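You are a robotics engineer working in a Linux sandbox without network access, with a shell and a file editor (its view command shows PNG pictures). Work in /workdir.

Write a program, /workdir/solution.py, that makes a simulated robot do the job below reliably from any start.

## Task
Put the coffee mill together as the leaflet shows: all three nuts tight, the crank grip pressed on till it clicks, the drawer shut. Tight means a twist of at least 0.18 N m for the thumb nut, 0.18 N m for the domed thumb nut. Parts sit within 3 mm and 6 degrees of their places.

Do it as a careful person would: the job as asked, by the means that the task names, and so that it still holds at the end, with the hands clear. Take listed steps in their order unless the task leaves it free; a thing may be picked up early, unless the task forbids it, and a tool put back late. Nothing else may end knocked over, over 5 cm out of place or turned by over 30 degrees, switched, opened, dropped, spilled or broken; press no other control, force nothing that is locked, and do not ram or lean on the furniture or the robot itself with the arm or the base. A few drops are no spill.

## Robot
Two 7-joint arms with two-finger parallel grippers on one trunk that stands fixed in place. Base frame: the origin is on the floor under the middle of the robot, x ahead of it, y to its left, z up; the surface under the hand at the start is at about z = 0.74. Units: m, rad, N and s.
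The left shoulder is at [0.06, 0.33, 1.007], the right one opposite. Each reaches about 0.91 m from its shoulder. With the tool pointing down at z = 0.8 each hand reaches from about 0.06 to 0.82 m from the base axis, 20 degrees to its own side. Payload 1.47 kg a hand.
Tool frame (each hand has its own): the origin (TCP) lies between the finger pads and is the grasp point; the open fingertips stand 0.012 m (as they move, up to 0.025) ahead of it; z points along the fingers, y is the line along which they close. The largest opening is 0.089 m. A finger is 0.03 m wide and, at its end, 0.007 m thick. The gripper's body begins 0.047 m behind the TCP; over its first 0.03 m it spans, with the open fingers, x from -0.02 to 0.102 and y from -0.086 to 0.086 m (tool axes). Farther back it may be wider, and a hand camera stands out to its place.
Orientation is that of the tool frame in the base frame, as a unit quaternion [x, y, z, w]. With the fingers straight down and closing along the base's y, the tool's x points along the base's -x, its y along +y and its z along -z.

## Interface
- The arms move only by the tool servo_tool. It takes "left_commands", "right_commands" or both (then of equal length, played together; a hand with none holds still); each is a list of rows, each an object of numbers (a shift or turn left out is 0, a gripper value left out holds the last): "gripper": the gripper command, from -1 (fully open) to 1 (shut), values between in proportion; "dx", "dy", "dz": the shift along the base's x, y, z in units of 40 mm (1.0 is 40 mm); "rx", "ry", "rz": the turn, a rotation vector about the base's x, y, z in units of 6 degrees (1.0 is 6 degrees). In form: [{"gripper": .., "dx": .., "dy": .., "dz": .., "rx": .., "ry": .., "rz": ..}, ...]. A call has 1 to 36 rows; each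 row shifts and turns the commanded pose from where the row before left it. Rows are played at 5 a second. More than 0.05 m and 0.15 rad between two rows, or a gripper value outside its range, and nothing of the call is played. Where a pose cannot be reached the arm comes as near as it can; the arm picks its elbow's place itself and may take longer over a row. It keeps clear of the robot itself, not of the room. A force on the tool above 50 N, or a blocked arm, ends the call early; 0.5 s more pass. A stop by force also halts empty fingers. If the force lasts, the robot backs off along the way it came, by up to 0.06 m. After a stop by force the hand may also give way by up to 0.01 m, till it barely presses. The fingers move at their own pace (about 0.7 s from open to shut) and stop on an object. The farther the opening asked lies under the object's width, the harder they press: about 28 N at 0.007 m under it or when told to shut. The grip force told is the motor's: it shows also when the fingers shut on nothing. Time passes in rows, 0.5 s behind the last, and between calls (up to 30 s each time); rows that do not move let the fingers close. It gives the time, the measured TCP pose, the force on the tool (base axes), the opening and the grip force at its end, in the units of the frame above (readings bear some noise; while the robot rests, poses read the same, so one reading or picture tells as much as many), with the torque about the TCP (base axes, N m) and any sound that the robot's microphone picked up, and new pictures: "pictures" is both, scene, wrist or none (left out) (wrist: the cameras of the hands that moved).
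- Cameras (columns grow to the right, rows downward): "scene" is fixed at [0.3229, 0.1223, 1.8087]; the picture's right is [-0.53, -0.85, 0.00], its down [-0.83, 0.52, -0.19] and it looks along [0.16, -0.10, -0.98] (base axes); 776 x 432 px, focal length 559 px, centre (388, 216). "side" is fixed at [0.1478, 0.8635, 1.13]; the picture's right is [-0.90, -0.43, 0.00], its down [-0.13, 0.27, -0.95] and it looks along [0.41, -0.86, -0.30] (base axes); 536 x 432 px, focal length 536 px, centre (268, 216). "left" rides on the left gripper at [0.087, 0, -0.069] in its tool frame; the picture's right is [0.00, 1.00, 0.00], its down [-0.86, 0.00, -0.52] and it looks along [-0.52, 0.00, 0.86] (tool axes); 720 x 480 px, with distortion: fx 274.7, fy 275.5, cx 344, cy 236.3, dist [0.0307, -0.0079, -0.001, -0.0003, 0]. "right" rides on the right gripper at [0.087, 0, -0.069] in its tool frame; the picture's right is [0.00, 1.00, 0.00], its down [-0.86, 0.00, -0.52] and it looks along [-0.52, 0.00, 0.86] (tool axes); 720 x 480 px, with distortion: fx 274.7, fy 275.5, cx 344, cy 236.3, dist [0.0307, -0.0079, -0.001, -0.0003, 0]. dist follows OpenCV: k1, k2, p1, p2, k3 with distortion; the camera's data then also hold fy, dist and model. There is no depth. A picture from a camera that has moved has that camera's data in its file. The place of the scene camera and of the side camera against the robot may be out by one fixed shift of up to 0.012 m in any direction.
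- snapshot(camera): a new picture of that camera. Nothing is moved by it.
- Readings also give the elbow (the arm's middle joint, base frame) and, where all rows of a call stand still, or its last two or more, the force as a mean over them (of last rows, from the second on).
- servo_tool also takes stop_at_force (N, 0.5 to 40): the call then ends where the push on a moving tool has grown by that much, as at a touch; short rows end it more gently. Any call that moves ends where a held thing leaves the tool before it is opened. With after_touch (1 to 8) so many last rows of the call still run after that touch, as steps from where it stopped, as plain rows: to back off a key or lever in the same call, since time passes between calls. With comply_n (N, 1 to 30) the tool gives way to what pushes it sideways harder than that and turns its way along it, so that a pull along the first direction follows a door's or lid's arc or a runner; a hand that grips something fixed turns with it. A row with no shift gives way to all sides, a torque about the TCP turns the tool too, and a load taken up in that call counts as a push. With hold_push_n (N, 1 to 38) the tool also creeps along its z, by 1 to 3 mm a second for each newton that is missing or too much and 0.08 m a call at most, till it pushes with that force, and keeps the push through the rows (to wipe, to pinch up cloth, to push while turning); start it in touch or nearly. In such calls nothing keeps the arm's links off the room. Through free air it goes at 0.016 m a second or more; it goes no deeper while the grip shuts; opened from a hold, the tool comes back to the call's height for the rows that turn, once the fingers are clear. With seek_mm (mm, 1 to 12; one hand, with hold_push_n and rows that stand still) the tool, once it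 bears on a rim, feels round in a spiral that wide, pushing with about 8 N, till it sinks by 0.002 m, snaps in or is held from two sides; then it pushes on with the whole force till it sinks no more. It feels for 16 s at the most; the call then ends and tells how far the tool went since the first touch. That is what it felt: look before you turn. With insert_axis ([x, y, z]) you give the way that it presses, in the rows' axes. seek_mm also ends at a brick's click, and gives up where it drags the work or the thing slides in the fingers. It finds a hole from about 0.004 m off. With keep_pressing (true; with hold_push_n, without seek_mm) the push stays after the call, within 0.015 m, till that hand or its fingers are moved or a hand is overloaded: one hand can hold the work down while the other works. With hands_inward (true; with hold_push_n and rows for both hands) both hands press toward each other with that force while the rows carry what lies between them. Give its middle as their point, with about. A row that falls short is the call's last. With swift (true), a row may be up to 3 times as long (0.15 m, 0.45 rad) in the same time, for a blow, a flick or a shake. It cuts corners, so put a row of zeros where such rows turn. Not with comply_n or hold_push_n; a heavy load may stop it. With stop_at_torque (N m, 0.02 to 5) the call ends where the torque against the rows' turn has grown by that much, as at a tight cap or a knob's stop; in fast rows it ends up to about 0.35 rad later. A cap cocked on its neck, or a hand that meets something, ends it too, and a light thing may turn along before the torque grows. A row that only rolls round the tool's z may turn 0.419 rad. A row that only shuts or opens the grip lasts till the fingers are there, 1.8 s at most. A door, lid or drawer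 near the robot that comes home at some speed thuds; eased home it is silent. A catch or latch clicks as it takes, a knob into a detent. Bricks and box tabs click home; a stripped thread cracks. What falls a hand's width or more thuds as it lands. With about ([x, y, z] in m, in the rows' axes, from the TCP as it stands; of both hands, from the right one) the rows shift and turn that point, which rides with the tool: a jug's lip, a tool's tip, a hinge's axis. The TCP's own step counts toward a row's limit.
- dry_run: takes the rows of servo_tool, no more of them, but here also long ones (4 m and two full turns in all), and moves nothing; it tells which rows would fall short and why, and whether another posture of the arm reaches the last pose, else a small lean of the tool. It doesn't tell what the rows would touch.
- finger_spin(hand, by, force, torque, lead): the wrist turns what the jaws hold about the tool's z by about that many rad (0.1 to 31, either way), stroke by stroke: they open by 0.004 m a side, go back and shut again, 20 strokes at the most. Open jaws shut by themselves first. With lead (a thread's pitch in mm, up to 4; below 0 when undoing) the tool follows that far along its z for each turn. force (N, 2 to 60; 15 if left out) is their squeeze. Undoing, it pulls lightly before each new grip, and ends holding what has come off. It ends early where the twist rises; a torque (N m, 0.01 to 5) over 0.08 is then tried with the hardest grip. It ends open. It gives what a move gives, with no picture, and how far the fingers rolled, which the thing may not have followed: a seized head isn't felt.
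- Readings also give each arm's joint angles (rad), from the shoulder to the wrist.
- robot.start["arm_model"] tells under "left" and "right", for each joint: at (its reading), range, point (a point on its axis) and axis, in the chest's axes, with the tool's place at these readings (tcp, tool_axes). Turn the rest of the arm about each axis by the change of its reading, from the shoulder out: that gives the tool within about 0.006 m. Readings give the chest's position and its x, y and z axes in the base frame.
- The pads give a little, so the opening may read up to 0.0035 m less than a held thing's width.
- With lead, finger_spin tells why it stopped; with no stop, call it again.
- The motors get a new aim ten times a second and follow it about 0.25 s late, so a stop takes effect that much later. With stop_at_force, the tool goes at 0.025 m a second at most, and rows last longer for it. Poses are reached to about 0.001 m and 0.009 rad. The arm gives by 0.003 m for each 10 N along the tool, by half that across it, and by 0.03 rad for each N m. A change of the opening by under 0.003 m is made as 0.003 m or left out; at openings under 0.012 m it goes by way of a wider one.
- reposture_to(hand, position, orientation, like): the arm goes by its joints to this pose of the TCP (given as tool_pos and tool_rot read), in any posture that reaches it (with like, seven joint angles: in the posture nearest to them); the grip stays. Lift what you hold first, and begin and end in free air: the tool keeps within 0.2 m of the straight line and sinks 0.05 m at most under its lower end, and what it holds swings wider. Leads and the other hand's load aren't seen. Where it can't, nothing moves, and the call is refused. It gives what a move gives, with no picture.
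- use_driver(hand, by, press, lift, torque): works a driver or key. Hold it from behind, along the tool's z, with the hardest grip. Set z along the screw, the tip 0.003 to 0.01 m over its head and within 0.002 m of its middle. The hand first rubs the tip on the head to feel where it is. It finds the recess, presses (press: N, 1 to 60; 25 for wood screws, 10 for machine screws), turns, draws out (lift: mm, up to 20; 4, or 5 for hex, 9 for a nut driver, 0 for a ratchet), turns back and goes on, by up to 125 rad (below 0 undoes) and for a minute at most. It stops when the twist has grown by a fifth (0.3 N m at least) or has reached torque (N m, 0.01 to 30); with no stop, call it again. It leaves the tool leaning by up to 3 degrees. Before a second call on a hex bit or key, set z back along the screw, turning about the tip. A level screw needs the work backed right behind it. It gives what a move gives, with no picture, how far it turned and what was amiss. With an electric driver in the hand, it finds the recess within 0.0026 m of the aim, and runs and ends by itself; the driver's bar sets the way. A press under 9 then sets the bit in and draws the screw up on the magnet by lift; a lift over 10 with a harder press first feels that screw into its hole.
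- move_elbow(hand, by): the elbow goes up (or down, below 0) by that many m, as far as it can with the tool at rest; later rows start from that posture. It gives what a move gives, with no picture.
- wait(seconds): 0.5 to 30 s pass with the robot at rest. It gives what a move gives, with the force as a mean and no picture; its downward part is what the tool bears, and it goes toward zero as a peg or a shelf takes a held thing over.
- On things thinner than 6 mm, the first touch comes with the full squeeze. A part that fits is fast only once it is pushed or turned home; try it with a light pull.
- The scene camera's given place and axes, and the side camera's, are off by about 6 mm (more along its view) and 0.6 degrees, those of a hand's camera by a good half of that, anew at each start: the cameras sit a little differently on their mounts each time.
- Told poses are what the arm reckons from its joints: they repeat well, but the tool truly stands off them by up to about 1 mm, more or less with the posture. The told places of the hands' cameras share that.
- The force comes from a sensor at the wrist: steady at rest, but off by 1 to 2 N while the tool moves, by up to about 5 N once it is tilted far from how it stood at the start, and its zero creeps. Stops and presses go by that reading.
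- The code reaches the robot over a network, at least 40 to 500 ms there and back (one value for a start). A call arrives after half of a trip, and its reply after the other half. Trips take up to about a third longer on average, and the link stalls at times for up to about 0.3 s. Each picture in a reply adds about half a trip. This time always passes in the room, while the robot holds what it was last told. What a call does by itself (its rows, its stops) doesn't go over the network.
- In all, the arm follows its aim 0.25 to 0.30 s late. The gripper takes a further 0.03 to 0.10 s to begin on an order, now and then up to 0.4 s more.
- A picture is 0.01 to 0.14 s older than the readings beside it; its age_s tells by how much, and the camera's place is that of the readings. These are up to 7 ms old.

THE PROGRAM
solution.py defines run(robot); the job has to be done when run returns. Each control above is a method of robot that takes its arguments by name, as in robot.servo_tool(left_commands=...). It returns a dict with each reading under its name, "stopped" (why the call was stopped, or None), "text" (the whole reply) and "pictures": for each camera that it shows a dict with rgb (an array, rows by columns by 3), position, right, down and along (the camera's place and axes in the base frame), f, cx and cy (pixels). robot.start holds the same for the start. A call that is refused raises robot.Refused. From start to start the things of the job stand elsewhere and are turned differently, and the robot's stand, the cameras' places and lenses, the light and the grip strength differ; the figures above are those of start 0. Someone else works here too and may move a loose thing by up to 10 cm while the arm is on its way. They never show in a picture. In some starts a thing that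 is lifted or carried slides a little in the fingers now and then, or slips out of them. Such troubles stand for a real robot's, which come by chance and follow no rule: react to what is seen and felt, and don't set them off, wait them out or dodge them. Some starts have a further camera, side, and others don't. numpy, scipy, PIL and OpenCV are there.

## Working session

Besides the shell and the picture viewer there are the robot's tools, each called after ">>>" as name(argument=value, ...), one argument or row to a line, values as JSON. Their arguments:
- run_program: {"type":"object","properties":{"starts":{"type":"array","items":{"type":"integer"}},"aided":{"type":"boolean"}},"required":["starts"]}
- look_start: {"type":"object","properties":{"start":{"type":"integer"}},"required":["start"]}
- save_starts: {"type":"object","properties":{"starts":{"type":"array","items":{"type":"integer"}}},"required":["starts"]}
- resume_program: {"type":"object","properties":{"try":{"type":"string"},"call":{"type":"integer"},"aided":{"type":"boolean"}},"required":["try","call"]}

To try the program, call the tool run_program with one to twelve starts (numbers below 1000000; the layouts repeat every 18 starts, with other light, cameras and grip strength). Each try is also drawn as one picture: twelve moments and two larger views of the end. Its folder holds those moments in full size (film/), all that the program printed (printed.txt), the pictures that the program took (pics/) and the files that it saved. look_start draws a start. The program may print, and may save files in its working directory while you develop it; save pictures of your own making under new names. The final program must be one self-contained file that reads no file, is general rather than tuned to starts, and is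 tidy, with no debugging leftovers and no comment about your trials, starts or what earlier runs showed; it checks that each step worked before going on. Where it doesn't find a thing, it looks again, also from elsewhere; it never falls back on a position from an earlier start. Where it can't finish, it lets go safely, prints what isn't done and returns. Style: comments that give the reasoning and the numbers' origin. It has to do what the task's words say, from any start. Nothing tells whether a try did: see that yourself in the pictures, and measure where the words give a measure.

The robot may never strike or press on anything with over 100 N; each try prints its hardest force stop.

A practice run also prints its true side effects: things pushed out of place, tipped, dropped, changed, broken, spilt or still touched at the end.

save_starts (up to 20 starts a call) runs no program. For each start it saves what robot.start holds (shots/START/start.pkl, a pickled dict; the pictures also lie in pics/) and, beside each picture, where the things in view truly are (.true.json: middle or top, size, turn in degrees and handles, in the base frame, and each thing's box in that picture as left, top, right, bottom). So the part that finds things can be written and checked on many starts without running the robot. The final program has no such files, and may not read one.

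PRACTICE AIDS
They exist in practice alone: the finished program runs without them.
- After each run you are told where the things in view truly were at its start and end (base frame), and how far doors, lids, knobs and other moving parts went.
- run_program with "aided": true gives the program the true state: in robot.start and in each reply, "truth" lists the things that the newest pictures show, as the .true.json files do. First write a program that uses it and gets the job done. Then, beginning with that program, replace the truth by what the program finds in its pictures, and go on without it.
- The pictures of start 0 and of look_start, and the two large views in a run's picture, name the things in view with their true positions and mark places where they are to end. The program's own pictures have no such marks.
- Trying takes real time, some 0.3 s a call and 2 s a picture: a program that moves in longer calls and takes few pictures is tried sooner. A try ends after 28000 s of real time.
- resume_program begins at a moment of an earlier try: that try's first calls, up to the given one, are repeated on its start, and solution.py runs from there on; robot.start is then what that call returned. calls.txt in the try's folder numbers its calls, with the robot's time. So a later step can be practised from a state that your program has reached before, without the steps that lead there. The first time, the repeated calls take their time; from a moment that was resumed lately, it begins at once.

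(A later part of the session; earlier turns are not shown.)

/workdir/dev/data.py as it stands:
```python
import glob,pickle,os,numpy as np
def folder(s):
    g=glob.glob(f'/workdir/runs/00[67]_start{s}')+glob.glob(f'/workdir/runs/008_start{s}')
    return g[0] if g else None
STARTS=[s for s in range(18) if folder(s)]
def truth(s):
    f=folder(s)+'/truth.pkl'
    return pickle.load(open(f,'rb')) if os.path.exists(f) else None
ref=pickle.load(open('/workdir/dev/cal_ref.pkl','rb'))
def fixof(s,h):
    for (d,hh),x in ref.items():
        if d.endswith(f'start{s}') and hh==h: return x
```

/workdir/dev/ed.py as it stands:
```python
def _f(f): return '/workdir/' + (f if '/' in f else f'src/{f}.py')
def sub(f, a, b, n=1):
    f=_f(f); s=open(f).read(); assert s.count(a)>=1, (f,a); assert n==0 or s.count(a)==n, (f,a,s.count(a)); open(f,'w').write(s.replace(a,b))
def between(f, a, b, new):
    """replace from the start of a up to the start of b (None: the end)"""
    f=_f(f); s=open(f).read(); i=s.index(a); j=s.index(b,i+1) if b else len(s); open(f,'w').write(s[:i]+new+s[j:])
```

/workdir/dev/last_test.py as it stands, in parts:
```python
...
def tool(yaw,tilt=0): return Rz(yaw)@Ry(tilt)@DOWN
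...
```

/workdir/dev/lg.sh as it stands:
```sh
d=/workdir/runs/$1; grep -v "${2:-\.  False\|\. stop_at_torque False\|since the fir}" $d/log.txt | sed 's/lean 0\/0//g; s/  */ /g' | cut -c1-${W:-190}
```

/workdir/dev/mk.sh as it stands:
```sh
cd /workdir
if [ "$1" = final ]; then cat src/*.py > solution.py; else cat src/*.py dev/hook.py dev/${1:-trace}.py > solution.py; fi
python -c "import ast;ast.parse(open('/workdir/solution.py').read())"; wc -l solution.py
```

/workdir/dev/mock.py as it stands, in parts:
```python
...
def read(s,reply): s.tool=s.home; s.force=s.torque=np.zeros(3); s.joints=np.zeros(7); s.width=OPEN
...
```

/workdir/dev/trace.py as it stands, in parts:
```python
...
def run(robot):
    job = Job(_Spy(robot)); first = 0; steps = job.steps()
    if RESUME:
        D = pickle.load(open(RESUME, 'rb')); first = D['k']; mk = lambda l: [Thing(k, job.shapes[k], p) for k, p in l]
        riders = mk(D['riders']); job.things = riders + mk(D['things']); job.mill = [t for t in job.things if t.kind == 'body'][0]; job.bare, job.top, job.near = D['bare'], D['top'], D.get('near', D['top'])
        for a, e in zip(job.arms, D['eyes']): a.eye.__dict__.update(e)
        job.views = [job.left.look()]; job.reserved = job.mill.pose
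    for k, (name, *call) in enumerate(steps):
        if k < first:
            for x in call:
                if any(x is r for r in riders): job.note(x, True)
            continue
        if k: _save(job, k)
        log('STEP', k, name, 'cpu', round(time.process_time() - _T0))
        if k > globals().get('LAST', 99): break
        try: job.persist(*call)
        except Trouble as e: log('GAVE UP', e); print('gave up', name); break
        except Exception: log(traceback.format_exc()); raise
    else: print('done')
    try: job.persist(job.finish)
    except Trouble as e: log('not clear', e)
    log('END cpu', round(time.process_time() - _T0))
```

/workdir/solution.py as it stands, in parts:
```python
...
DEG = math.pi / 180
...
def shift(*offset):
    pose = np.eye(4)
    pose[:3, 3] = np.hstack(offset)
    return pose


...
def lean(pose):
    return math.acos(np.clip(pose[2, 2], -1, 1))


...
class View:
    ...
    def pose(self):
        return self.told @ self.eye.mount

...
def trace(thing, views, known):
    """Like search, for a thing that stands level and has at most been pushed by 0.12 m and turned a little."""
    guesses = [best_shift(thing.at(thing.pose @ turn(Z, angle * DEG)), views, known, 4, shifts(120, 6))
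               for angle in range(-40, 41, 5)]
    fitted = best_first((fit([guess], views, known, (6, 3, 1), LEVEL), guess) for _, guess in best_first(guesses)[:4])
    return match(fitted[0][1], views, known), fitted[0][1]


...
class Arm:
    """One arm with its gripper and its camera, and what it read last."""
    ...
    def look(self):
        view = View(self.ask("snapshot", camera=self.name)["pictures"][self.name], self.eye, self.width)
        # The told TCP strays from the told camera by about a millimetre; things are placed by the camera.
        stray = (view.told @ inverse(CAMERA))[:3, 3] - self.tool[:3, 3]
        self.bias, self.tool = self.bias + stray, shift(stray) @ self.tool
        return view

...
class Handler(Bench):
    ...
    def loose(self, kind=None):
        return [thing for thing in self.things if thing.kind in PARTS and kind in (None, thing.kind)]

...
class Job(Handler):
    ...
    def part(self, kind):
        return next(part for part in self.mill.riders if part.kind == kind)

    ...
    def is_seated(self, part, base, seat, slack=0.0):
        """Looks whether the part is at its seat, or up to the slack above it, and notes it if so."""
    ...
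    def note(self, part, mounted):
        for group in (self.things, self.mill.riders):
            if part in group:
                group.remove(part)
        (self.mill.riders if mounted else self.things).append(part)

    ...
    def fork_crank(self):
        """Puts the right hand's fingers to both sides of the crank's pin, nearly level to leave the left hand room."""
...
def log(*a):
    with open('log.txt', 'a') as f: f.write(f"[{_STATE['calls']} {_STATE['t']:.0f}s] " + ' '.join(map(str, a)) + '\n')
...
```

>>> run_program(
  starts=[40,42,43,44,47,48,49,51,52,53],
  aided=true,
)

```text
start 40: the program ran to its end; ended at 2571 s after 994 calls; force stops 0; side effects: none; picture: runs/031_start40/film.png
truly, at the start (base frame, m): coffee mill body middle [0.741, 0.213, 0.791], turned -114.0 degrees; burr spindle middle [0.583, 0.04, 0.8], turned 6.0 degrees; ring burr middle [0.714, 0.015, 0.76], turned 13.0 degrees; red hopper middle [0.721, -0.183, 0.772], turned -90.0 degrees; white bush middle [0.616, 0.342, 0.754], turned -126.0 degrees; thrust washer middle [0.799, -0.041, 0.749], turned 141.0 degrees; crank middle [0.561, -0.114, 0.754], turned 161.0 degrees; grounds drawer middle [0.762, 0.514, 0.772], turned -158.0 degrees; thumb nut middle [0.627, 0.487, 0.756], turned 152.0 degrees; thumb nut middle [0.668, 0.34, 0.756], turned -159.0 degrees; domed thumb nut middle [0.61, -0.02, 0.759], turned 76.0 degrees; crank grip middle [0.685, -0.08, 0.765], turned 75.0 degrees
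truly, at the end (base frame, m): coffee mill body middle [0.59, 0.175, 0.791], turned -164.0 degrees; burr spindle middle [0.59, 0.175, 0.864], turned 17.0 degrees; ring burr middle [0.59, 0.175, 0.824], turned -124.0 degrees; red hopper middle [0.589, 0.175, 0.85], turned -164.0 degrees; white bush middle [0.589, 0.175, 0.88], turned -136.0 degrees; thrust washer middle [0.589, 0.175, 0.89], turned 177.0 degrees; crank middle [0.549, 0.163, 0.902], turned -163.0 degrees; grounds drawer middle [0.762, 0.514, 0.772], turned -158.0 degrees; thumb nut middle [0.555, 0.111, 0.839], turned 49.0 degrees; thumb nut middle [0.625, 0.24, 0.839], turned -121.0 degrees; domed thumb nut middle [0.589, 0.175, 0.929], turned 156.0 degrees; crank grip middle [0.685, -0.08, 0.765], turned 75.0 degrees
Trouble: the dome can't be found
Trouble: the dome can't be found
Trouble: the hopper doesn't sit in its place
Trouble: the fingers missed the crank's pin
Trouble: the fingers missed the crank's pin
Trouble: the fingers missed the crank's pin
Trouble: the fingers missed the crank's pin
Trouble: the fingers missed the crank's pin
Trouble: the fingers missed the crank's pin
gave up fit the dome

start 42: the program ran to its end; ended at 1740 s after 770 calls; force stops 0; side effects: none; picture: runs/031_start42/film.png
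truly, at the start (base frame, m): coffee mill body middle [0.718, 0.201, 0.791], turned 15.0 degrees; burr spindle middle [0.608, 0.127, 0.754], turned 132.0 degrees; ring burr middle [0.753, 0.027, 0.757], turned -159.0 degrees; red hopper middle [0.668, -0.175, 0.772], turned -90.0 degrees; white bush middle [0.55, 0.439, 0.749], turned -93.0 degrees; thrust washer middle [0.653, -0.054, 0.752], turned 87.0 degrees; crank middle [0.519, -0.043, 0.754], turned 119.0 degrees; grounds drawer middle [0.743, 0.53, 0.772], turned -131.0 degrees; thumb nut middle [0.583, 0.375, 0.756], turned 20.0 degrees; thumb nut middle [0.691, 0.405, 0.756], turned -177.0 degrees; domed thumb nut middle [0.552, -0.143, 0.759], turned 25.0 degrees; crank grip middle [0.752, -0.063, 0.757], turned 164.0 degrees; grey drying board middle [0.663, 0.442, 0.744], turned -88.0 degrees; grey drying board middle [0.64, -0.085, 0.748], turned -90.0 degrees
truly, at the end (base frame, m): coffee mill body middle [0.545, 0.181, 0.791], turned -165.0 degrees; burr spindle middle [0.545, 0.181, 0.864], turned -112.0 degrees; ring burr middle [0.545, 0.18, 0.824], turned -24.0 degrees; red hopper middle [0.545, 0.18, 0.85], turned -165.0 degrees; white bush middle [0.545, 0.18, 0.88], turned -115.0 degrees; thrust washer middle [0.545, 0.18, 0.89], turned 102.0 degrees; crank middle [0.503, 0.175, 0.902], turned -172.0 degrees; grounds drawer middle [0.743, 0.53, 0.772], turned -131.0 degrees; thumb nut middle [0.581, 0.245, 0.839], turned 47.0 degrees; thumb nut middle [0.508, 0.117, 0.839], turned 45.0 degrees; domed thumb nut middle [0.544, 0.181, 0.929], turned -15.0 degrees; crank grip middle [0.752, -0.063, 0.757], turned 164.0 degrees; grey drying board middle [0.663, 0.442, 0.744], turned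 -88.0 degrees
Trouble: the fingers missed the crank's pin
Trouble: the fingers missed the crank's pin
Trouble: the fingers missed the crank's pin
Trouble: the fingers missed the crank's pin
Trouble: the fingers missed the crank's pin
Trouble: the fingers missed the crank's pin
gave up fit the dome

start 43: the program ran to its end; ended at 2605 s after 938 calls; force stops 0; side effects: none; picture: runs/031_start43/film.png
truly, at the start (base frame, m): coffee mill body middle [0.655, 0.114, 0.791], turned 167.0 degrees; burr spindle middle [0.535, -0.065, 0.809], turned -90.0 degrees; ring burr middle [0.699, -0.064, 0.757], turned 63.0 degrees; red hopper middle [0.618, -0.275, 0.772], turned -90.0 degrees; white bush middle [0.514, 0.36, 0.754], turned -140.0 degrees; thrust washer middle [0.64, -0.145, 0.752], turned -90.0 degrees; crank middle [0.685, -0.129, 0.76], turned 6.0 degrees; grounds drawer middle [0.656, 0.425, 0.772], turned 46.0 degrees; thumb nut middle [0.599, 0.238, 0.756], turned 74.0 degrees; thumb nut middle [0.551, 0.385, 0.756], turned -74.0 degrees; domed thumb nut middle [0.483, -0.194, 0.752], turned 153.0 degrees; crank grip middle [0.513, -0.137, 0.765], turned 57.0 degrees; grey drying board middle [0.59, -0.185, 0.748], turned -90.0 degrees; grey drying board middle [0.61, 0.336, 0.744], turned -80.0 degrees
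truly, at the end (base frame, m): coffee mill body middle [0.492, 0.085, 0.791], turned -165.0 degrees; burr spindle middle [0.492, 0.084, 0.864], turned -50.0 degrees; ring burr middle [0.493, 0.084, 0.824], turned 37.0 degrees; red hopper middle [0.492, 0.085, 0.85], turned -166.0 degrees; white bush middle [0.492, 0.085, 0.88], turned -169.0 degrees; thrust washer middle [0.492, 0.085, 0.89], turned -64.0 degrees; crank middle [0.45, 0.077, 0.901], turned -170.0 degrees; grounds drawer middle [0.656, 0.425, 0.772], turned 46.0 degrees; thumb nut middle [0.529, 0.148, 0.839], turned 114.0 degrees; thumb nut middle [0.455, 0.021, 0.839], turned 145.0 degrees; domed thumb nut middle [0.491, 0.084, 0.929], turned -70.0 degrees; crank grip middle [0.513, -0.137, 0.765], turned 57.0 degrees; grey drying board middle [0.61, 0.336, 0.744], turned -80.0 degrees
Trouble: the crank can't be found
Trouble: stopped in row 4 (left hand): the held thing left the tool; the commanded pose is now the measured one
Trouble: the fingers missed the crank's pin
Trouble: the fingers missed the crank's pin
Trouble: the fingers missed the crank's pin
Trouble: the fingers missed the crank's pin
Trouble: the fingers missed the crank's pin
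Trouble: the fingers missed the crank's pin
gave up fit the dome

start 44: the simulator could not run this start; take another

start 47: the program ran to its end; ended at 2812 s after 1075 calls; force stops 0; side effects: none; picture: runs/031_start47/film.png
truly, at the start (base frame, m): coffee mill body middle [0.635, 0.144, 0.791], turned 96.0 degrees; burr spindle middle [0.492, 0.028, 0.808], turned 180.0 degrees; ring burr middle [0.598, 0.003, 0.76], turned -26.0 degrees; red hopper middle [0.568, -0.225, 0.772], turned -90.0 degrees; white bush middle [0.527, 0.464, 0.754], turned -24.0 degrees; thrust washer middle [0.458, -0.047, 0.752], turned -110.0 degrees; crank middle [0.59, -0.118, 0.757], turned 176.0 degrees; grounds drawer middle [0.643, 0.489, 0.771], turned -122.0 degrees; thumb nut middle [0.486, 0.402, 0.756], turned -124.0 degrees; thumb nut middle [0.553, 0.303, 0.756], turned -143.0 degrees; domed thumb nut middle [0.45, -0.206, 0.759], turned 66.0 degrees; crank grip middle [0.505, -0.128, 0.765], turned 19.0 degrees; grey drying board middle [0.54, -0.135, 0.748], turned -90.0 degrees; grey drying board middle [0.566, 0.388, 0.744], turned -98.0 degrees
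truly, at the end (base frame, m): coffee mill body middle [0.494, 0.162, 0.791], turned -169.0 degrees; burr spindle middle [0.494, 0.161, 0.864], turned -118.0 degrees; ring burr middle [0.494, 0.161, 0.824], turned 83.0 degrees; red hopper middle [0.494, 0.162, 0.85], turned -170.0 degrees; white bush middle [0.494, 0.162, 0.88], turned -57.0 degrees; thrust washer middle [0.494, 0.162, 0.89], turned -18.0 degrees; crank middle [0.452, 0.16, 0.902], turned -178.0 degrees; grounds drawer middle [0.643, 0.489, 0.771], turned -122.0 degrees; thumb nut middle [0.535, 0.222, 0.839], turned -111.0 degrees; thumb nut middle [0.453, 0.101, 0.839], turned 50.0 degrees; domed thumb nut middle [0.494, 0.161, 0.929], turned 22.0 degrees; crank grip middle [0.505, -0.128, 0.765], turned 19.0 degrees; grey drying board middle [0.566, 0.388, 0.744], turned -98.0 degrees
Trouble: the dome can't be found
Trouble: the dome can't be found
Trouble: stopped in row 8 (left hand): the held thing left the tool; the commanded pose is now the measured one
Trouble: the fingers missed the crank's pin
Trouble: the fingers missed the crank's pin
Trouble: the fingers missed the crank's pin
Trouble: the fingers missed the crank's pin
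Trouble: the fingers missed the crank's pin
gave up fit the dome

start 48: the program ran to its end; ended at 1572 s after 654 calls; force stops 0; side effects: none; picture: runs/031_start48/film.png
truly, at the start (base frame, m): coffee mill body middle [0.591, 0.102, 0.791], turned 98.0 degrees; burr spindle middle [0.469, 0.023, 0.754], turned 26.0 degrees; ring burr middle [0.631, -0.026, 0.76], turned -177.0 degrees; red hopper middle [0.596, -0.272, 0.772], turned -88.0 degrees; white bush middle [0.51, 0.418, 0.754], turned 82.0 degrees; thrust washer middle [0.566, -0.103, 0.752], turned 118.0 degrees; crank middle [0.652, -0.12, 0.757], turned -5.0 degrees; grounds drawer middle [0.662, 0.405, 0.772], turned -21.0 degrees; thumb nut middle [0.449, 0.3, 0.752], turned 93.0 degrees; thumb nut middle [0.669, 0.241, 0.748], turned -125.0 degrees; domed thumb nut middle [0.429, -0.211, 0.751], turned 51.0 degrees; crank grip middle [0.424, -0.113, 0.757], turned 120.0 degrees; grey drying board middle [0.564, -0.183, 0.748], turned -88.0 degrees; grey drying board middle [0.567, 0.34, 0.744], turned -94.0 degrees
truly, at the end (base frame, m): coffee mill body middle [0.558, 0.125, 0.791], turned -148.0 degrees; burr spindle middle [0.558, 0.126, 0.864], turned -115.0 degrees; red hopper middle [0.558, 0.126, 0.85], turned -148.0 degrees; white bush middle [0.558, 0.126, 0.88], turned 45.0 degrees; thrust washer middle [0.566, -0.103, 0.752], turned 118.0 degrees; crank middle [0.652, -0.12, 0.757], turned -5.0 degrees; grounds drawer middle [0.662, 0.408, 0.772], turned -21.0 degrees; thumb nut middle [0.575, 0.197, 0.839], turned 163.0 degrees; thumb nut middle [0.541, 0.054, 0.839], turned 160.0 degrees; domed thumb nut middle [0.429, -0.211, 0.751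], turned 51.0 degrees; crank grip middle [0.424, -0.113, 0.757], turned 120.0 degrees; grey drying board middle [0.564, -0.183, 0.748], turned -88.0 degrees; coffee mill leaflet middle [0.879, 0.023, 0.873], turned -105.0 degrees
Trouble: the spindle is no longer where it was
Trouble: the spindle is no longer where it was
Trouble: the spindle is no longer where it was
Trouble: the spindle is no longer where it was
Trouble: the spindle is no longer where it was
Trouble: the left arm can't reach there
Trouble: the left arm can't reach there
Trouble: the left arm can't reach there
Trouble: the left arm can't reach there
Trouble: the left arm can't reach there
Trouble: the left arm can't reach there
gave up fit the washer
Trouble: the left arm can't reach there
Trouble: the left arm can't reach there
Trouble: the left arm can't reach there
Trouble: the left arm can't reach there
Trouble: the left arm can't reach there
Trouble: the left arm can't reach there

start 49: the program ran to its end; ended at 1813 s after 740 calls; force stops 0; side effects: none; picture: runs/031_start49/film.png
truly, at the start (base frame, m): coffee mill body middle [0.582, 0.172, 0.791], turned 29.0 degrees; burr spindle middle [0.438, 0.016, 0.808], turned 28.0 degrees; ring burr middle [0.509, 0.021, 0.76], turned 132.0 degrees; red hopper middle [0.51, -0.233, 0.772], turned -93.0 degrees; white bush middle [0.449, 0.346, 0.754], turned 39.0 degrees; thrust washer middle [0.572, -0.093, 0.752], turned 45.0 degrees; crank middle [0.383, -0.201, 0.759], turned 22.0 degrees; grounds drawer middle [0.572, 0.443, 0.772], turned -48.0 degrees; thumb nut middle [0.423, 0.396, 0.751], turned -165.0 degrees; thumb nut middle [0.462, 0.478, 0.756], turned -111.0 degrees; domed thumb nut middle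 [0.416, -0.1, 0.759], turned 160.0 degrees; crank grip middle [0.48, -0.073, 0.765], turned 131.0 degrees; grey drying board middle [0.487, -0.142, 0.748], turned -93.0 degrees; grey drying board middle [0.53, 0.4, 0.744], turned -98.0 degrees
truly, at the end (base frame, m): coffee mill body middle [0.504, 0.172, 0.791], turned -170.0 degrees; burr spindle middle [0.504, 0.172, 0.864], turned 74.0 degrees; ring burr middle [0.504, 0.171, 0.824], turned 176.0 degrees; red hopper middle [0.504, 0.172, 0.85], turned -170.0 degrees; white bush middle [0.504, 0.172, 0.88], turned 32.0 degrees; thrust washer middle [0.504, 0.172, 0.89], turned 45.0 degrees; crank middle [0.463, 0.162, 0.902], turned -166.0 degrees; grounds drawer middle [0.572, 0.443, 0.772], turned -48.0 degrees; thumb nut middle [0.462, 0.111, 0.839], turned 76.0 degrees; thumb nut middle [0.546, 0.232, 0.839], turned -79.0 degrees; domed thumb nut middle [0.503, 0.172, 0.929], turned 164.0 degrees; crank grip middle [0.48, -0.073, 0.765], turned 131.0 degrees; grey drying board middle [0.53, 0.4, 0.744], turned -98.0 degrees; red napkin middle [0.658, -0.422, 0.761], its own corners [[0.663, -0.402, 0.741], [0.754, -0.446, 0.742], [0.721, -0.34, 0.741], [0.557, -0.384, 0.741]], 33% lying open; grey drying board middle [0.487, -0.142, 0.748], turned -93.0 degrees
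Trouble: stopped in row 7 (left hand): the held thing left the tool; the commanded pose is now the measured one
Trouble: the fingers missed the crank's pin
Trouble: the fingers missed the crank's pin
Trouble: the fingers missed the crank's pin
Trouble: the fingers missed the crank's pin
Trouble: the fingers missed the crank's pin
Trouble: the fingers missed the crank's pin
gave up fit the dome

start 51: the simulator could not run this start; take another

start 52: the program ran to its end; ended at 2799 s after 1028 calls; force stops 0; side effects: none; picture: runs/031_start52/film.png
truly, at the start (base frame, m): coffee mill body middle [0.685, 0.053, 0.791], turned 110.0 degrees; burr spindle middle [0.546, -0.082, 0.808], turned 13.0 degrees; ring burr middle [0.698, -0.126, 0.757], turned -162.0 degrees; red hopper middle [0.618, -0.325, 0.772], turned -90.0 degrees; white bush middle [0.66, 0.247, 0.754], turned -153.0 degrees; thrust washer middle [0.64, -0.195, 0.752], turned -90.0 degrees; crank middle [0.508, -0.26, 0.757], turned 70.0 degrees; grounds drawer middle [0.691, 0.362, 0.772], turned 24.0 degrees; thumb nut middle [0.546, 0.169, 0.752], turned 6.0 degrees; thumb nut middle [0.563, 0.346, 0.756], turned -153.0 degrees; domed thumb nut middle [0.574, -0.184, 0.759], turned 129.0 degrees; crank grip middle [0.778, -0.195, 0.755], turned -93.0 degrees; grey drying board middle [0.59, -0.235, 0.748], turned -90.0 degrees
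truly, at the end (base frame, m): coffee mill body middle [0.486, 0.044, 0.791], turned -173.0 degrees; burr spindle middle [0.486, 0.045, 0.864], turned 7.0 degrees; ring burr middle [0.487, 0.045, 0.824], turned 41.0 degrees; red hopper middle [0.487, 0.045, 0.85], turned -173.0 degrees; white bush middle [0.487, 0.045, 0.88], turned -136.0 degrees; thrust washer middle [0.486, 0.045, 0.89], turned -64.0 degrees; crank middle [0.445, 0.04, 0.902], turned -173.0 degrees; grounds drawer middle [0.691, 0.362, 0.772], turned 24.0 degrees; thumb nut middle [0.532, 0.102, 0.839], turned 28.0 degrees; thumb nut middle [0.441, -0.014, 0.839], turned 28.0 degrees; domed thumb nut middle [0.486, 0.045, 0.929], turned 152.0 degrees; crank grip middle [0.778, -0.195, 0.755], turned -93.0 degrees; grey drying board middle [0.609, 0.286, 0.744], turned -87.0 degrees; grey drying board middle [0.59, -0.235, 0.748], turned -90.0 degrees
Trouble: the dome can't be found
Trouble: stopped in row 6 (left hand): the held thing left the tool; the commanded pose is now the measured one
Trouble: the fingers missed the crank's pin
Trouble: the fingers missed the crank's pin
Trouble: the fingers missed the crank's pin
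Trouble: the fingers missed the crank's pin
Trouble: the fingers missed the crank's pin
Trouble: the fingers missed the crank's pin
gave up fit the dome

start 53: the program ran to its end; ended at 1809 s after 739 calls; force stops 0; side effects: none; picture: runs/031_start53/film.png
truly, at the start (base frame, m): coffee mill body middle [0.666, 0.217, 0.791], turned 23.0 degrees; burr spindle middle [0.485, 0.035, 0.809], turned -90.0 degrees; ring burr middle [0.596, 0.066, 0.76], turned 46.0 degrees; red hopper middle [0.568, -0.175, 0.772], turned -90.0 degrees; white bush middle [0.677, 0.415, 0.75], turned 102.0 degrees; thrust washer middle [0.595, -0.068, 0.752], turned -69.0 degrees; crank middle [0.423, -0.131, 0.749], turned -89.0 degrees; grounds drawer middle [0.527, 0.549, 0.771], turned -89.0 degrees; thumb nut middle [0.508, 0.436, 0.756], turned -172.0 degrees; thumb nut middle [0.691, 0.356, 0.752], turned -87.0 degrees; domed thumb nut middle [0.469, -0.053, 0.759], turned -160.0 degrees; crank grip middle [0.535, -0.045, 0.765], turned -90.0 degrees; grey drying board middle [0.54, -0.085, 0.748], turned -90.0 degrees; grey drying board middle [0.574, 0.438, 0.744], turned -89.0 degrees; red napkin middle [0.708, -0.371, 0.761], its own corners [[0.713, -0.352, 0.741], [0.804, -0.395, 0.742], [0.771, -0.29, 0.741], [0.607, -0.334, 0.741]], 33% lying open
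truly, at the end (base frame, m): coffee mill body middle [0.493, 0.187, 0.791], turned -157.0 degrees; burr spindle middle [0.493, 0.187, 0.864], turned -38.0 degrees; ring burr middle [0.493, 0.186, 0.824], turned 115.0 degrees; red hopper middle [0.494, 0.186, 0.85], turned -157.0 degrees; white bush middle [0.494, 0.187, 0.88], turned 69.0 degrees; thrust washer middle [0.493, 0.187, 0.89], turned -48.0 degrees; crank middle [0.454, 0.171, 0.902], turned -158.0 degrees; grounds drawer middle [0.527, 0.549, 0.771], turned -89.0 degrees; thumb nut middle [0.465, 0.119, 0.839], turned 104.0 degrees; thumb nut middle [0.52, 0.255, 0.839], turned 80.0 degrees; domed thumb nut middle [0.493, 0.187, 0.929], turned -149.0 degrees; crank grip middle [0.535, -0.045, 0.765], turned -90.0 degrees; grey drying board middle [0.574, 0.438, 0.744], turned -89.0 degrees
Trouble: the fingers missed the crank's pin
Trouble: the fingers missed the crank's pin
Trouble: the fingers missed the crank's pin
Trouble: the fingers missed the crank's pin
Trouble: the fingers missed the crank's pin
Trouble: the fingers missed the crank's pin
gave up fit the dome
```

```bash
cd /workdir; sort -n /tmp/mem.txt | tail -1; pkill -f "sleep 20"; pkill -f "free -m"; ls runs | grep 031; cat > /tmp/t3.py <<'E'
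exec(open('/workdir/dev/v.py').read())
E
for s in 40 42 43 47 49 52 53; do grep -h "crank at\|missed the crank" runs/031_start$s/log.txt | head -4 | cut -c1-110; done; grep -n "missed the crank" runs/031_start53/log.txt | head -1
```

```text
3962
031_start40
031_start42
031_start43
031_start44
031_start47
031_start48
031_start49
031_start51
031_start52
031_start53
[850 2263s]   crank at -0.1 err [ 1.  -0.9 -0.4] lean 1/2 yaw 0.5
[859 2282s] TROUBLE in fork_crank the fingers missed the crank's pin
[875 2321s]   crank at 0.3 err [-0.4 -0.5 -0.4] lean 2/2 yaw -0.2
[885 2341s] TROUBLE in fork_crank the fingers missed the crank's pin
[615 1431s]   crank at -5.6 err [ 1.3  0.2 -0.1] lean 1/2 yaw 1.2
[623 1448s] TROUBLE in fork_crank the fingers missed the crank's pin
[638 1481s]   crank at -5.3 err [ 0.   0.1 -0.2] lean 1/2 yaw 0.6
[649 1498s] TROUBLE in fork_crank the fingers missed the crank's pin
[786 2288s]   crank at -3.4 err [2.  0.2 1.8] lean 1/3 yaw -1.6
[798 2307s] TROUBLE in fork_crank the fingers missed the crank's pin
[816 2345s]   crank at -3.5 err [1.4 0.6 0.4] lean 1/3 yaw -0.6
[826 2363s] TROUBLE in fork_crank the fingers missed the crank's pin
[911 2461s]   crank at -3.4 err [1.  0.3 1. ] lean 1/2 yaw 0.2
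[951 2541s]   crank at -6.5 err [ 0.3  0.7 -0.3] lean 1/2 yaw -0.1
[959 2561s] TROUBLE in fork_crank the fingers missed the crank's pin
[977 2604s]   crank at -7.0 err [ 0.4  1.  -1. ] lean 2/2 yaw -0.6
[597 1482s]   crank at 0.4 err [ 0.3 -0.2 -0.5] lean 1/2 yaw 0.5
[605 1502s] TROUBLE in fork_crank the fingers missed the crank's pin
[622 1544s]   crank at 0.7 err [-0.  -0.7 -0.8] lean 2/3 yaw -0.1
[629 1559s] TROUBLE in fork_crank the fingers missed the crank's pin
[872 2459s]   crank at -1.6 err [2.2 1.7 1.8] lean 0/2 yaw -0.8
[884 2479s] TROUBLE in fork_crank the fingers missed the crank's pin
[902 2521s]   crank at -1.3 err [ 0.6 -0.1 -0. ] lean 1/2 yaw 1.4
[912 2542s] TROUBLE in fork_crank the fingers missed the crank's pin
[603 1485s]   crank at -0.1 err [ 0.8 -1.   1.4] lean 0/2 yaw 1.9
[611 1502s] TROUBLE in fork_crank the fingers missed the crank's pin
[626 1542s]   crank at -0.0 err [ 0.6 -1.5  1.2] lean 1/2 yaw 0.9
[639 1567s] TROUBLE in fork_crank the fingers missed the crank's pin
115:[611 1502s] TROUBLE in fork_crank the fingers missed the crank's pin
```

```bash
cd /workdir
cat > /tmp/e.py <<'E'
exec(open('/workdir/dev/ed.py').read())
sub('dev/trace.py',"    for k, (name, *call) in enumerate(steps):\n","""    if 'probe' in globals():
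        for x in riders: job.note(x, True)
        return probe(job)
    for k, (name, *call) in enumerate(steps):
""")
E
python /tmp/e.py; cat > dev/probe.sh <<'E'
cd /workdir; sh dev/mk.sh; echo "RESUME='/workdir/runs/$1/state$2.pkl'" >> solution.py; cat dev/probe.py >> solution.py
E
cat > dev/probe.py <<'E'
def probe(job):
    dome = job.loose('dome')[0]; seat = shift(0, 0, 0.172)
    job.is_seated(dome, job.mill, seat, 0.006)
    g = Arm.grip
    def grip(arm, w):
        g(arm, w); log('grip', w, arm.width, arm.force, arm.tool[:3, 3], job.part('crank').pose[:3, 3], lean(job.part('crank').pose) / DEG)
        if arm is job.right: arm.look(); arm.robot.snapshot(camera='scene')
    Arm.grip = grip
    job.fork_crank()
E
sh dev/probe.sh 031_start53 10; for s in 40 47 52 43; do echo == $s; W=130 sh dev/lg.sh 031_start$s | sed '/STEP 2/,$d' | head -30; done
```

```text
2133 solution.py
== 40
[0 0s] STEP 0 find the parts cpu 6
[36 110s] close dome 0.09 err [ -1.6 364.1 0.6] lean 90/0
[42 131s] close dome 0.08 err [ 25. 481.4 1.4] lean 25/0
[48 153s] close dome 0.07 err [-121.2 335.3 -5.9] lean 61/0
[54 168s] close dome 0.03 err [-13.5 380.9 -5.9] lean 100/0
[60 187s] close dome 0.10 err [-129.1 459.3 -5.9] lean 130/0
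[67 207s] close dome 0.06 err [-119.8 216.9 -6.5] lean 92/0
[73 227s] close dome 0.12 err [ 14.8 522.2 10. ] lean 62/0
[79 247s] close dome 0.09 err [ 2.6 510. 12.6] lean 58/0
[85 258s] close dome 0.11 err [ 20. 495. 11.8] lean 38/0
[91 303s] close dome 0.06 err [-131.2 551.2 -6.6] lean 25/0
[97 325s] close dome 0.05 err [-121.4 534.7 -5.9] lean 133/0
[103 357s] close dome 0.06 err [-120.7 491.4 -5.8] lean 124/0
[103 357s] TROUBLE in locate the dome can't be found
[146 503s] close dome 0.26 err [ 10. 367.2 3. ] lean 130/0
[152 530s] close dome 0.04 err [-133.5 433.9 -6. ] lean 61/0
[158 556s] close dome 0.02 err [-20.3 519.7 -6.2] lean 130/0
[164 580s] close dome 0.07 err [-125.7 520.1 -5.3] lean 130/0
[170 604s] close dome 0.06 err [ 13.6 480.5 3.1] lean 50/0
[176 622s] close dome 0.11 err [ -5.3 501.1 1.9] lean 87/0
[182 644s] close dome 0.08 err [-122.8 603. -6.7] lean 93/0
[188 670s] close dome 0.14 err [ 9.2 523.2 14.4] lean 86/0
[194 703s] close dome 0.06 err [-129.6 499.4 -5.9] lean 55/0
[201 725s] close dome 0.05 err [ 83. 524.9 2.2] lean 55/0
[207 760s] close dome 0.05 err [-117.3 559.6 -2.1] lean 130/0
[213 781s] close dome 0.13 err [ -3.2 498.4 -0.7] lean 89/0
[213 781s] TROUBLE in locate the dome can't be found
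[256 920s] close dome 0.24 err [ 7.9 368.9 2. ] lean 130/0
[262 960s] close dome 0.06 err [-124.3 334.9 -6.9] lean 90/0
[268 980s] close dome 0.09 err [-129. 410.5 -6. ] lean 130/0
== 47
[0 0s] STEP 0 find the parts cpu 6
[38 112s] close dome 0.26 err [ 79.4 670.3 2.1] lean 130/0
[45 135s] close dome 0.03 err [149.6 532.4 2.4] lean 97/0
[53 158s] close dome 0.05 err [109. 654.9 1.2] lean 90/0
[59 176s] close dome 0.12 err [145. 631.2 1.3] lean 55/0
[65 196s] close dome 0.08 err [175.3 615.4 2.5] lean 130/0
[74 222s] close dome 0.18 err [ 79.7 670.2 -2.9] lean 90/0
[81 243s] close dome 0.07 err [109.5 698.6 3.5] lean 125/0
[88 276s] close dome 0.17 err [166.9 633.9 1. ] lean 54/0
[94 313s] close dome 0.15 err [193.2 607.3 3.4] lean 55/0
[101 351s] close dome 0.10 err [ 83.7 656.3 3. ] lean 55/0
[107 382s] close dome 0.09 err [ 56.7 589.6 1.4] lean 130/0
[113 426s] close dome 0.14 err [183.3 605.9 3. ] lean 55/0
[113 426s] TROUBLE in locate the dome can't be found
[157 580s] close dome 0.26 err [ 77.4 667.7 3.4] lean 130/0
[164 608s] close dome 0.09 err [ 80. 661.8 2.1] lean 90/0
[170 640s] close dome 0.08 err [ 57.9 596.5 2.9] lean 130/0
[176 660s] close dome 0.06 err [100.1 542.3 2.8] lean 55/0
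[183 686s] close dome 0.06 err [197.2 516.8 -1.7] lean 180/0
[190 726s] close dome 0.12 err [198. 571.6 0.7] lean 58/0
[196 751s] close dome 0.17 err [ 77. 665.4 1.2] lean 130/0
[202 785s] close dome 0.13 err [198.5 550.4 1.4] lean 90/0
[209 810s] close dome 0.09 err [121.1 659.4 -0. ] lean 90/0
[216 836s] close dome 0.06 err [182.7 487.9 1.4] lean 93/0
[224 863s] close dome 0.15 err [156.4 635.5 0.8] lean 94/0
[231 883s] close dome 0.09 err [168.8 619.3 1.9] lean 130/0
[231 883s] TROUBLE in locate the dome can't be found
[276 1035s] close dome 0.19 err [ 71.2 671.3 2.2] lean 90/0
[284 1059s] close dome 0.05 err [171.1 629.7 0.6] lean 125/0
[290 1078s] close dome 0.05 err [ 81.5 649.6 -1.2] lean 180/0
== 52
[0 0s] STEP 0 find the parts cpu 6
[34 106s] close nut 0.51 err [0.7 0.9 0.9] lean 90/90
[41 124s] close spindle 0.43 err [ 0.8 1.5 -0.6] 
[47 142s] close grip 0.26 err [2.4 0.3 0.3] lean 87/87
[53 162s] close grip 0.08 err [ -71.8 -127.1 7.7] lean 140/87
[59 192s] close grip 0.27 err [2.5 0.2 0.5] lean 87/87
[68 216s] close dome 0.16 err [ 90.2 428.5 0.2] lean 90/0
[76 233s] close dome 0.15 err [114.1 464.5 1.7] lean 25/0
[85 280s] close dome 0.20 err [268.1 456.1 -6.2] lean 55/0
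[93 308s] close dome 0.19 err [254.6 465.4 4. ] lean 43/0
[101 342s] close dome 0.16 err [305.3 452.4 -6.9] lean 90/0
[108 369s] close dome 0.15 err [126.1 420.7 1.8] lean 90/0
[114 413s] close dome 0.13 err [ -2.4 506.8 4.1] lean 130/0
[120 445s] close dome 0.09 err [105.4 447.8 2. ] lean 130/0
[129 494s] close dome -0.03 err [327.7 463.7 -6.8] lean 90/0
[137 516s] close dome 0.11 err [336.7 409.8 -6.5] lean 94/0
[145 542s] close dome 0.06 err [267.5 430.4 -6.8] lean 90/0
[152 586s] close dome 0.19 err [ 90.5 421.6 1.8] lean 55/0
[152 586s] TROUBLE in locate the dome can't be found
[196 736s] close nut 0.49 err [-0.3 0.5 -0. ] lean 90/90
[203 753s] close spindle 0.39 err [ 0.4 1.1 -1.2] 
[210 783s] close grip 0.24 err [2.6 0.3 0.8] lean 87/87
[217 812s] close grip 0.11 err [ -75.1 -131. 2.7] lean 130/87
[224 842s] close grip -0.01 err [ 13. 129. 0.1] lean 90/87
[230 886s] close grip 0.23 err [2.4 0.5 0.5] lean 87/87
[239 928s] close grip 0.05 err [ 14.5 216.8 1.9] lean 180/87
[246 969s] close grip 0.08 err [-51.7 440.2 0. ] lean 90/87
[254 998s] close grip 0.20 err [ 12.3 268.9 9.4] lean 57/87
[261 1021s] close grip 0.03 err [ 17.4 334.3 2.8] lean 130/87
[268 1046s] close grip 0.07 err [ 2.2 196.8 3.8] lean 25/87
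== 43
[0 0s] STEP 0 find the parts cpu 6
[34 105s] close crank 0.06 err [ -72.4 -487.2 -10.6] lean 0/12 yaw -32.9
[40 148s] close crank 0.07 err [-292.2 -342.9 -11.9] lean 0/12 yaw 98.1
[46 161s] close crank 0.04 err [-277.8 -376.2 -5.8] lean 6/12 yaw -116.3
[52 205s] close crank 0.03 err [-268.3 -287.2 -5.4] lean 4/12 yaw -134.0
[58 250s] close crank 0.08 err [-278.7 -402.2 -0.6] lean 43/12 yaw -94.5
[64 294s] close crank 0.08 err [-180.5 -177.6 -1.1] lean 21/12 yaw 100.2
[70 339s] close crank 0.05 err [ -8. -232. -3.9] lean 9/12 yaw -37.7
[76 383s] close crank 0.07 err [-295.4 -154. -10.9] lean 0/12 yaw 100.9
[82 427s] close crank 0.07 err [-175.5 -44.9 6.9] lean 9/12 yaw 114.5
[89 473s] close crank 0.09 err [-196.6 -131.7 -4.2] lean 10/12 yaw 102.8
[96 520s] close crank 0.12 err [-199.1 -23.6 -7.4] lean 31/12 yaw -95.2
[105 568s] close crank 0.06 err [-193.9 64.1 -3.6] lean 9/12 yaw -110.6
[105 568s] TROUBLE in locate the crank can't be found
[145 724s] close crank 0.07 err [-185.6 -223.4 -3.2] lean 9/12 yaw -98.9
[151 766s] close crank 0.08 err [-303.3 -124.7 -9.4] lean 7/12 yaw -107.8
[158 813s] close crank 0.11 err [-186.9 -96.2 -1.4] lean 0/12 yaw -107.4
[164 856s] close crank 0.13 err [-188.2 -32.2 10.5] lean 10/12 yaw 95.6
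[170 900s] close crank 0.05 err [-167.1 -67.2 1.9] lean 25/12 yaw 101.1
[176 944s] close crank 0.07 err [-172.6 -55.1 7.8] lean 25/12 yaw 115.1
[182 971s] close crank 0.53 err [1. 0.4 0.5] lean 13/12 yaw -0.6
[191 1001s] close dome 0.39 err [1.3 0.4 0.6] lean 9/9
[191 1001s] survey body [656. 114. 791.] | hopper [ 618. -275. 772.] | leaflet [869. 21. 871.] | big board [ 592. -185. 748.] | sm
[191 1001s] STEP 1 stand the body ready cpu 1074
[197 1025s] mill [655.3 114.1] err [0.3 0.1 0.1] yaw -0.3
[198 1025s] plan body l t0 s-83 > l t0 s-48 0+0+1
[211 1047s] picked w 46.8 F [-0.9 0.5 -7.9]
[216 1056s] . stop_at_force True [ -0.8 0.5 -26.3] z 843.2 yaw 100 F [-0.6 0.6 -7.8] Tz 0.0 w 46.8
[218 1060s] put [499. 79. 740.] lean 0 held 0.38 [-0.4 0.3 0.3] [ 0.1 -0.1 0.6]
[223 1073s] mill [498.7 80.3] err [0.6 0.3 0.2] yaw -0.3
```

>>> resume_program(
  try="031_start53",
  call=603,
  aided=true,
)

```text
start 53: the program crashed; ended at 1524 s after 20 calls; force stops 0; side effects: cm crank is still touched; picture: runs/032_start53/film.png
truly, at the start (base frame, m): coffee mill body middle [0.666, 0.217, 0.791], turned 23.0 degrees; burr spindle middle [0.485, 0.035, 0.809], turned -90.0 degrees; ring burr middle [0.596, 0.066, 0.76], turned 46.0 degrees; red hopper middle [0.568, -0.175, 0.772], turned -90.0 degrees; white bush middle [0.677, 0.415, 0.75], turned 102.0 degrees; thrust washer middle [0.595, -0.068, 0.752], turned -69.0 degrees; crank middle [0.423, -0.131, 0.749], turned -89.0 degrees; grounds drawer middle [0.527, 0.549, 0.771], turned -89.0 degrees; thumb nut middle [0.508, 0.436, 0.756], turned -172.0 degrees; thumb nut middle [0.691, 0.356, 0.752], turned -87.0 degrees; domed thumb nut middle [0.469, -0.053, 0.759], turned -160.0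 degrees; crank grip middle [0.535, -0.045, 0.765], turned -90.0 degrees; grey drying board middle [0.54, -0.085, 0.748], turned -90.0 degrees; grey drying board middle [0.574, 0.438, 0.744], turned -89.0 degrees; red napkin middle [0.708, -0.371, 0.761], its own corners [[0.713, -0.352, 0.741], [0.804, -0.395, 0.742], [0.771, -0.29, 0.741], [0.607, -0.334, 0.741]], 33% lying open
truly, at the end (base frame, m): coffee mill body middle [0.493, 0.187, 0.791], turned -157.0 degrees; burr spindle middle [0.493, 0.187, 0.864], turned -37.0 degrees; ring burr middle [0.493, 0.186, 0.824], turned 115.0 degrees; red hopper middle [0.494, 0.186, 0.85], turned -157.0 degrees; white bush middle [0.493, 0.187, 0.88], turned 69.0 degrees; thrust washer middle [0.493, 0.186, 0.89], turned -48.0 degrees; crank middle [0.455, 0.17, 0.902], turned -156.0 degrees; grounds drawer middle [0.527, 0.549, 0.771], turned -89.0 degrees; thumb nut middle [0.465, 0.119, 0.839], turned 104.0 degrees; thumb nut middle [0.52, 0.255, 0.839], turned 80.0 degrees; domed thumb nut middle [0.493, 0.187, 0.929], turned -148.0 degrees; crank grip middle [0.535, -0.045, 0.765], turned -90.0 degrees; grey drying board middle [0.54, -0.085, 0.748], turned -90.0 degrees; grey drying board middle [0.574, 0.438, 0.744], turned -89.0 degrees
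Traceback (most recent call last):
  File "solution.py", line 2118, in run
    return probe(job)
  File "solution.py", line 2143, in probe
    job.fork_crank()
    ~~~~~~~~~~~~~~^^
  File "solution.py", line 2039, in g
    try: r = f(*a, **k)
             ~^^^^^^^^^
  File "solution.py", line 1879, in fork_crank
    raise Trouble("the fingers missed the crank's pin")
<run_path>.Trouble: the fingers missed the crank's pin
```

```bash
cd /workdir; cat runs/032_start53/log.txt | cut -c1-220; ls runs/032_start53/pics | tail -12
```

```text
[5 1500s]   crank at -0.3 err [ 1.1 -0.6  1. ] lean 0/2 yaw 1.7
[5 1500s]   seated True dome 0.38 [-0.5 -0.2  0.2] [ 0. -0. -0.] | mill 0.40 err [ 0.8 -1.   0.1] lean 0/0 yaw -0.1
[18 1522s] grip 0 0.0191 [-0.1  1.8  1.5] [0.4067 0.1461 0.9134] [0.4938 0.1866 0.8937] 0.3350329873556115
[20 1522s] TROUBLE in fork_crank the fingers missed the crank's pin
659_left.json
659_left.png
660_left.json
660_left.png
662_left.json
662_left.png
664_left.json
664_left.png
678_right.json
678_right.png
679_scene.json
679_scene.png
```

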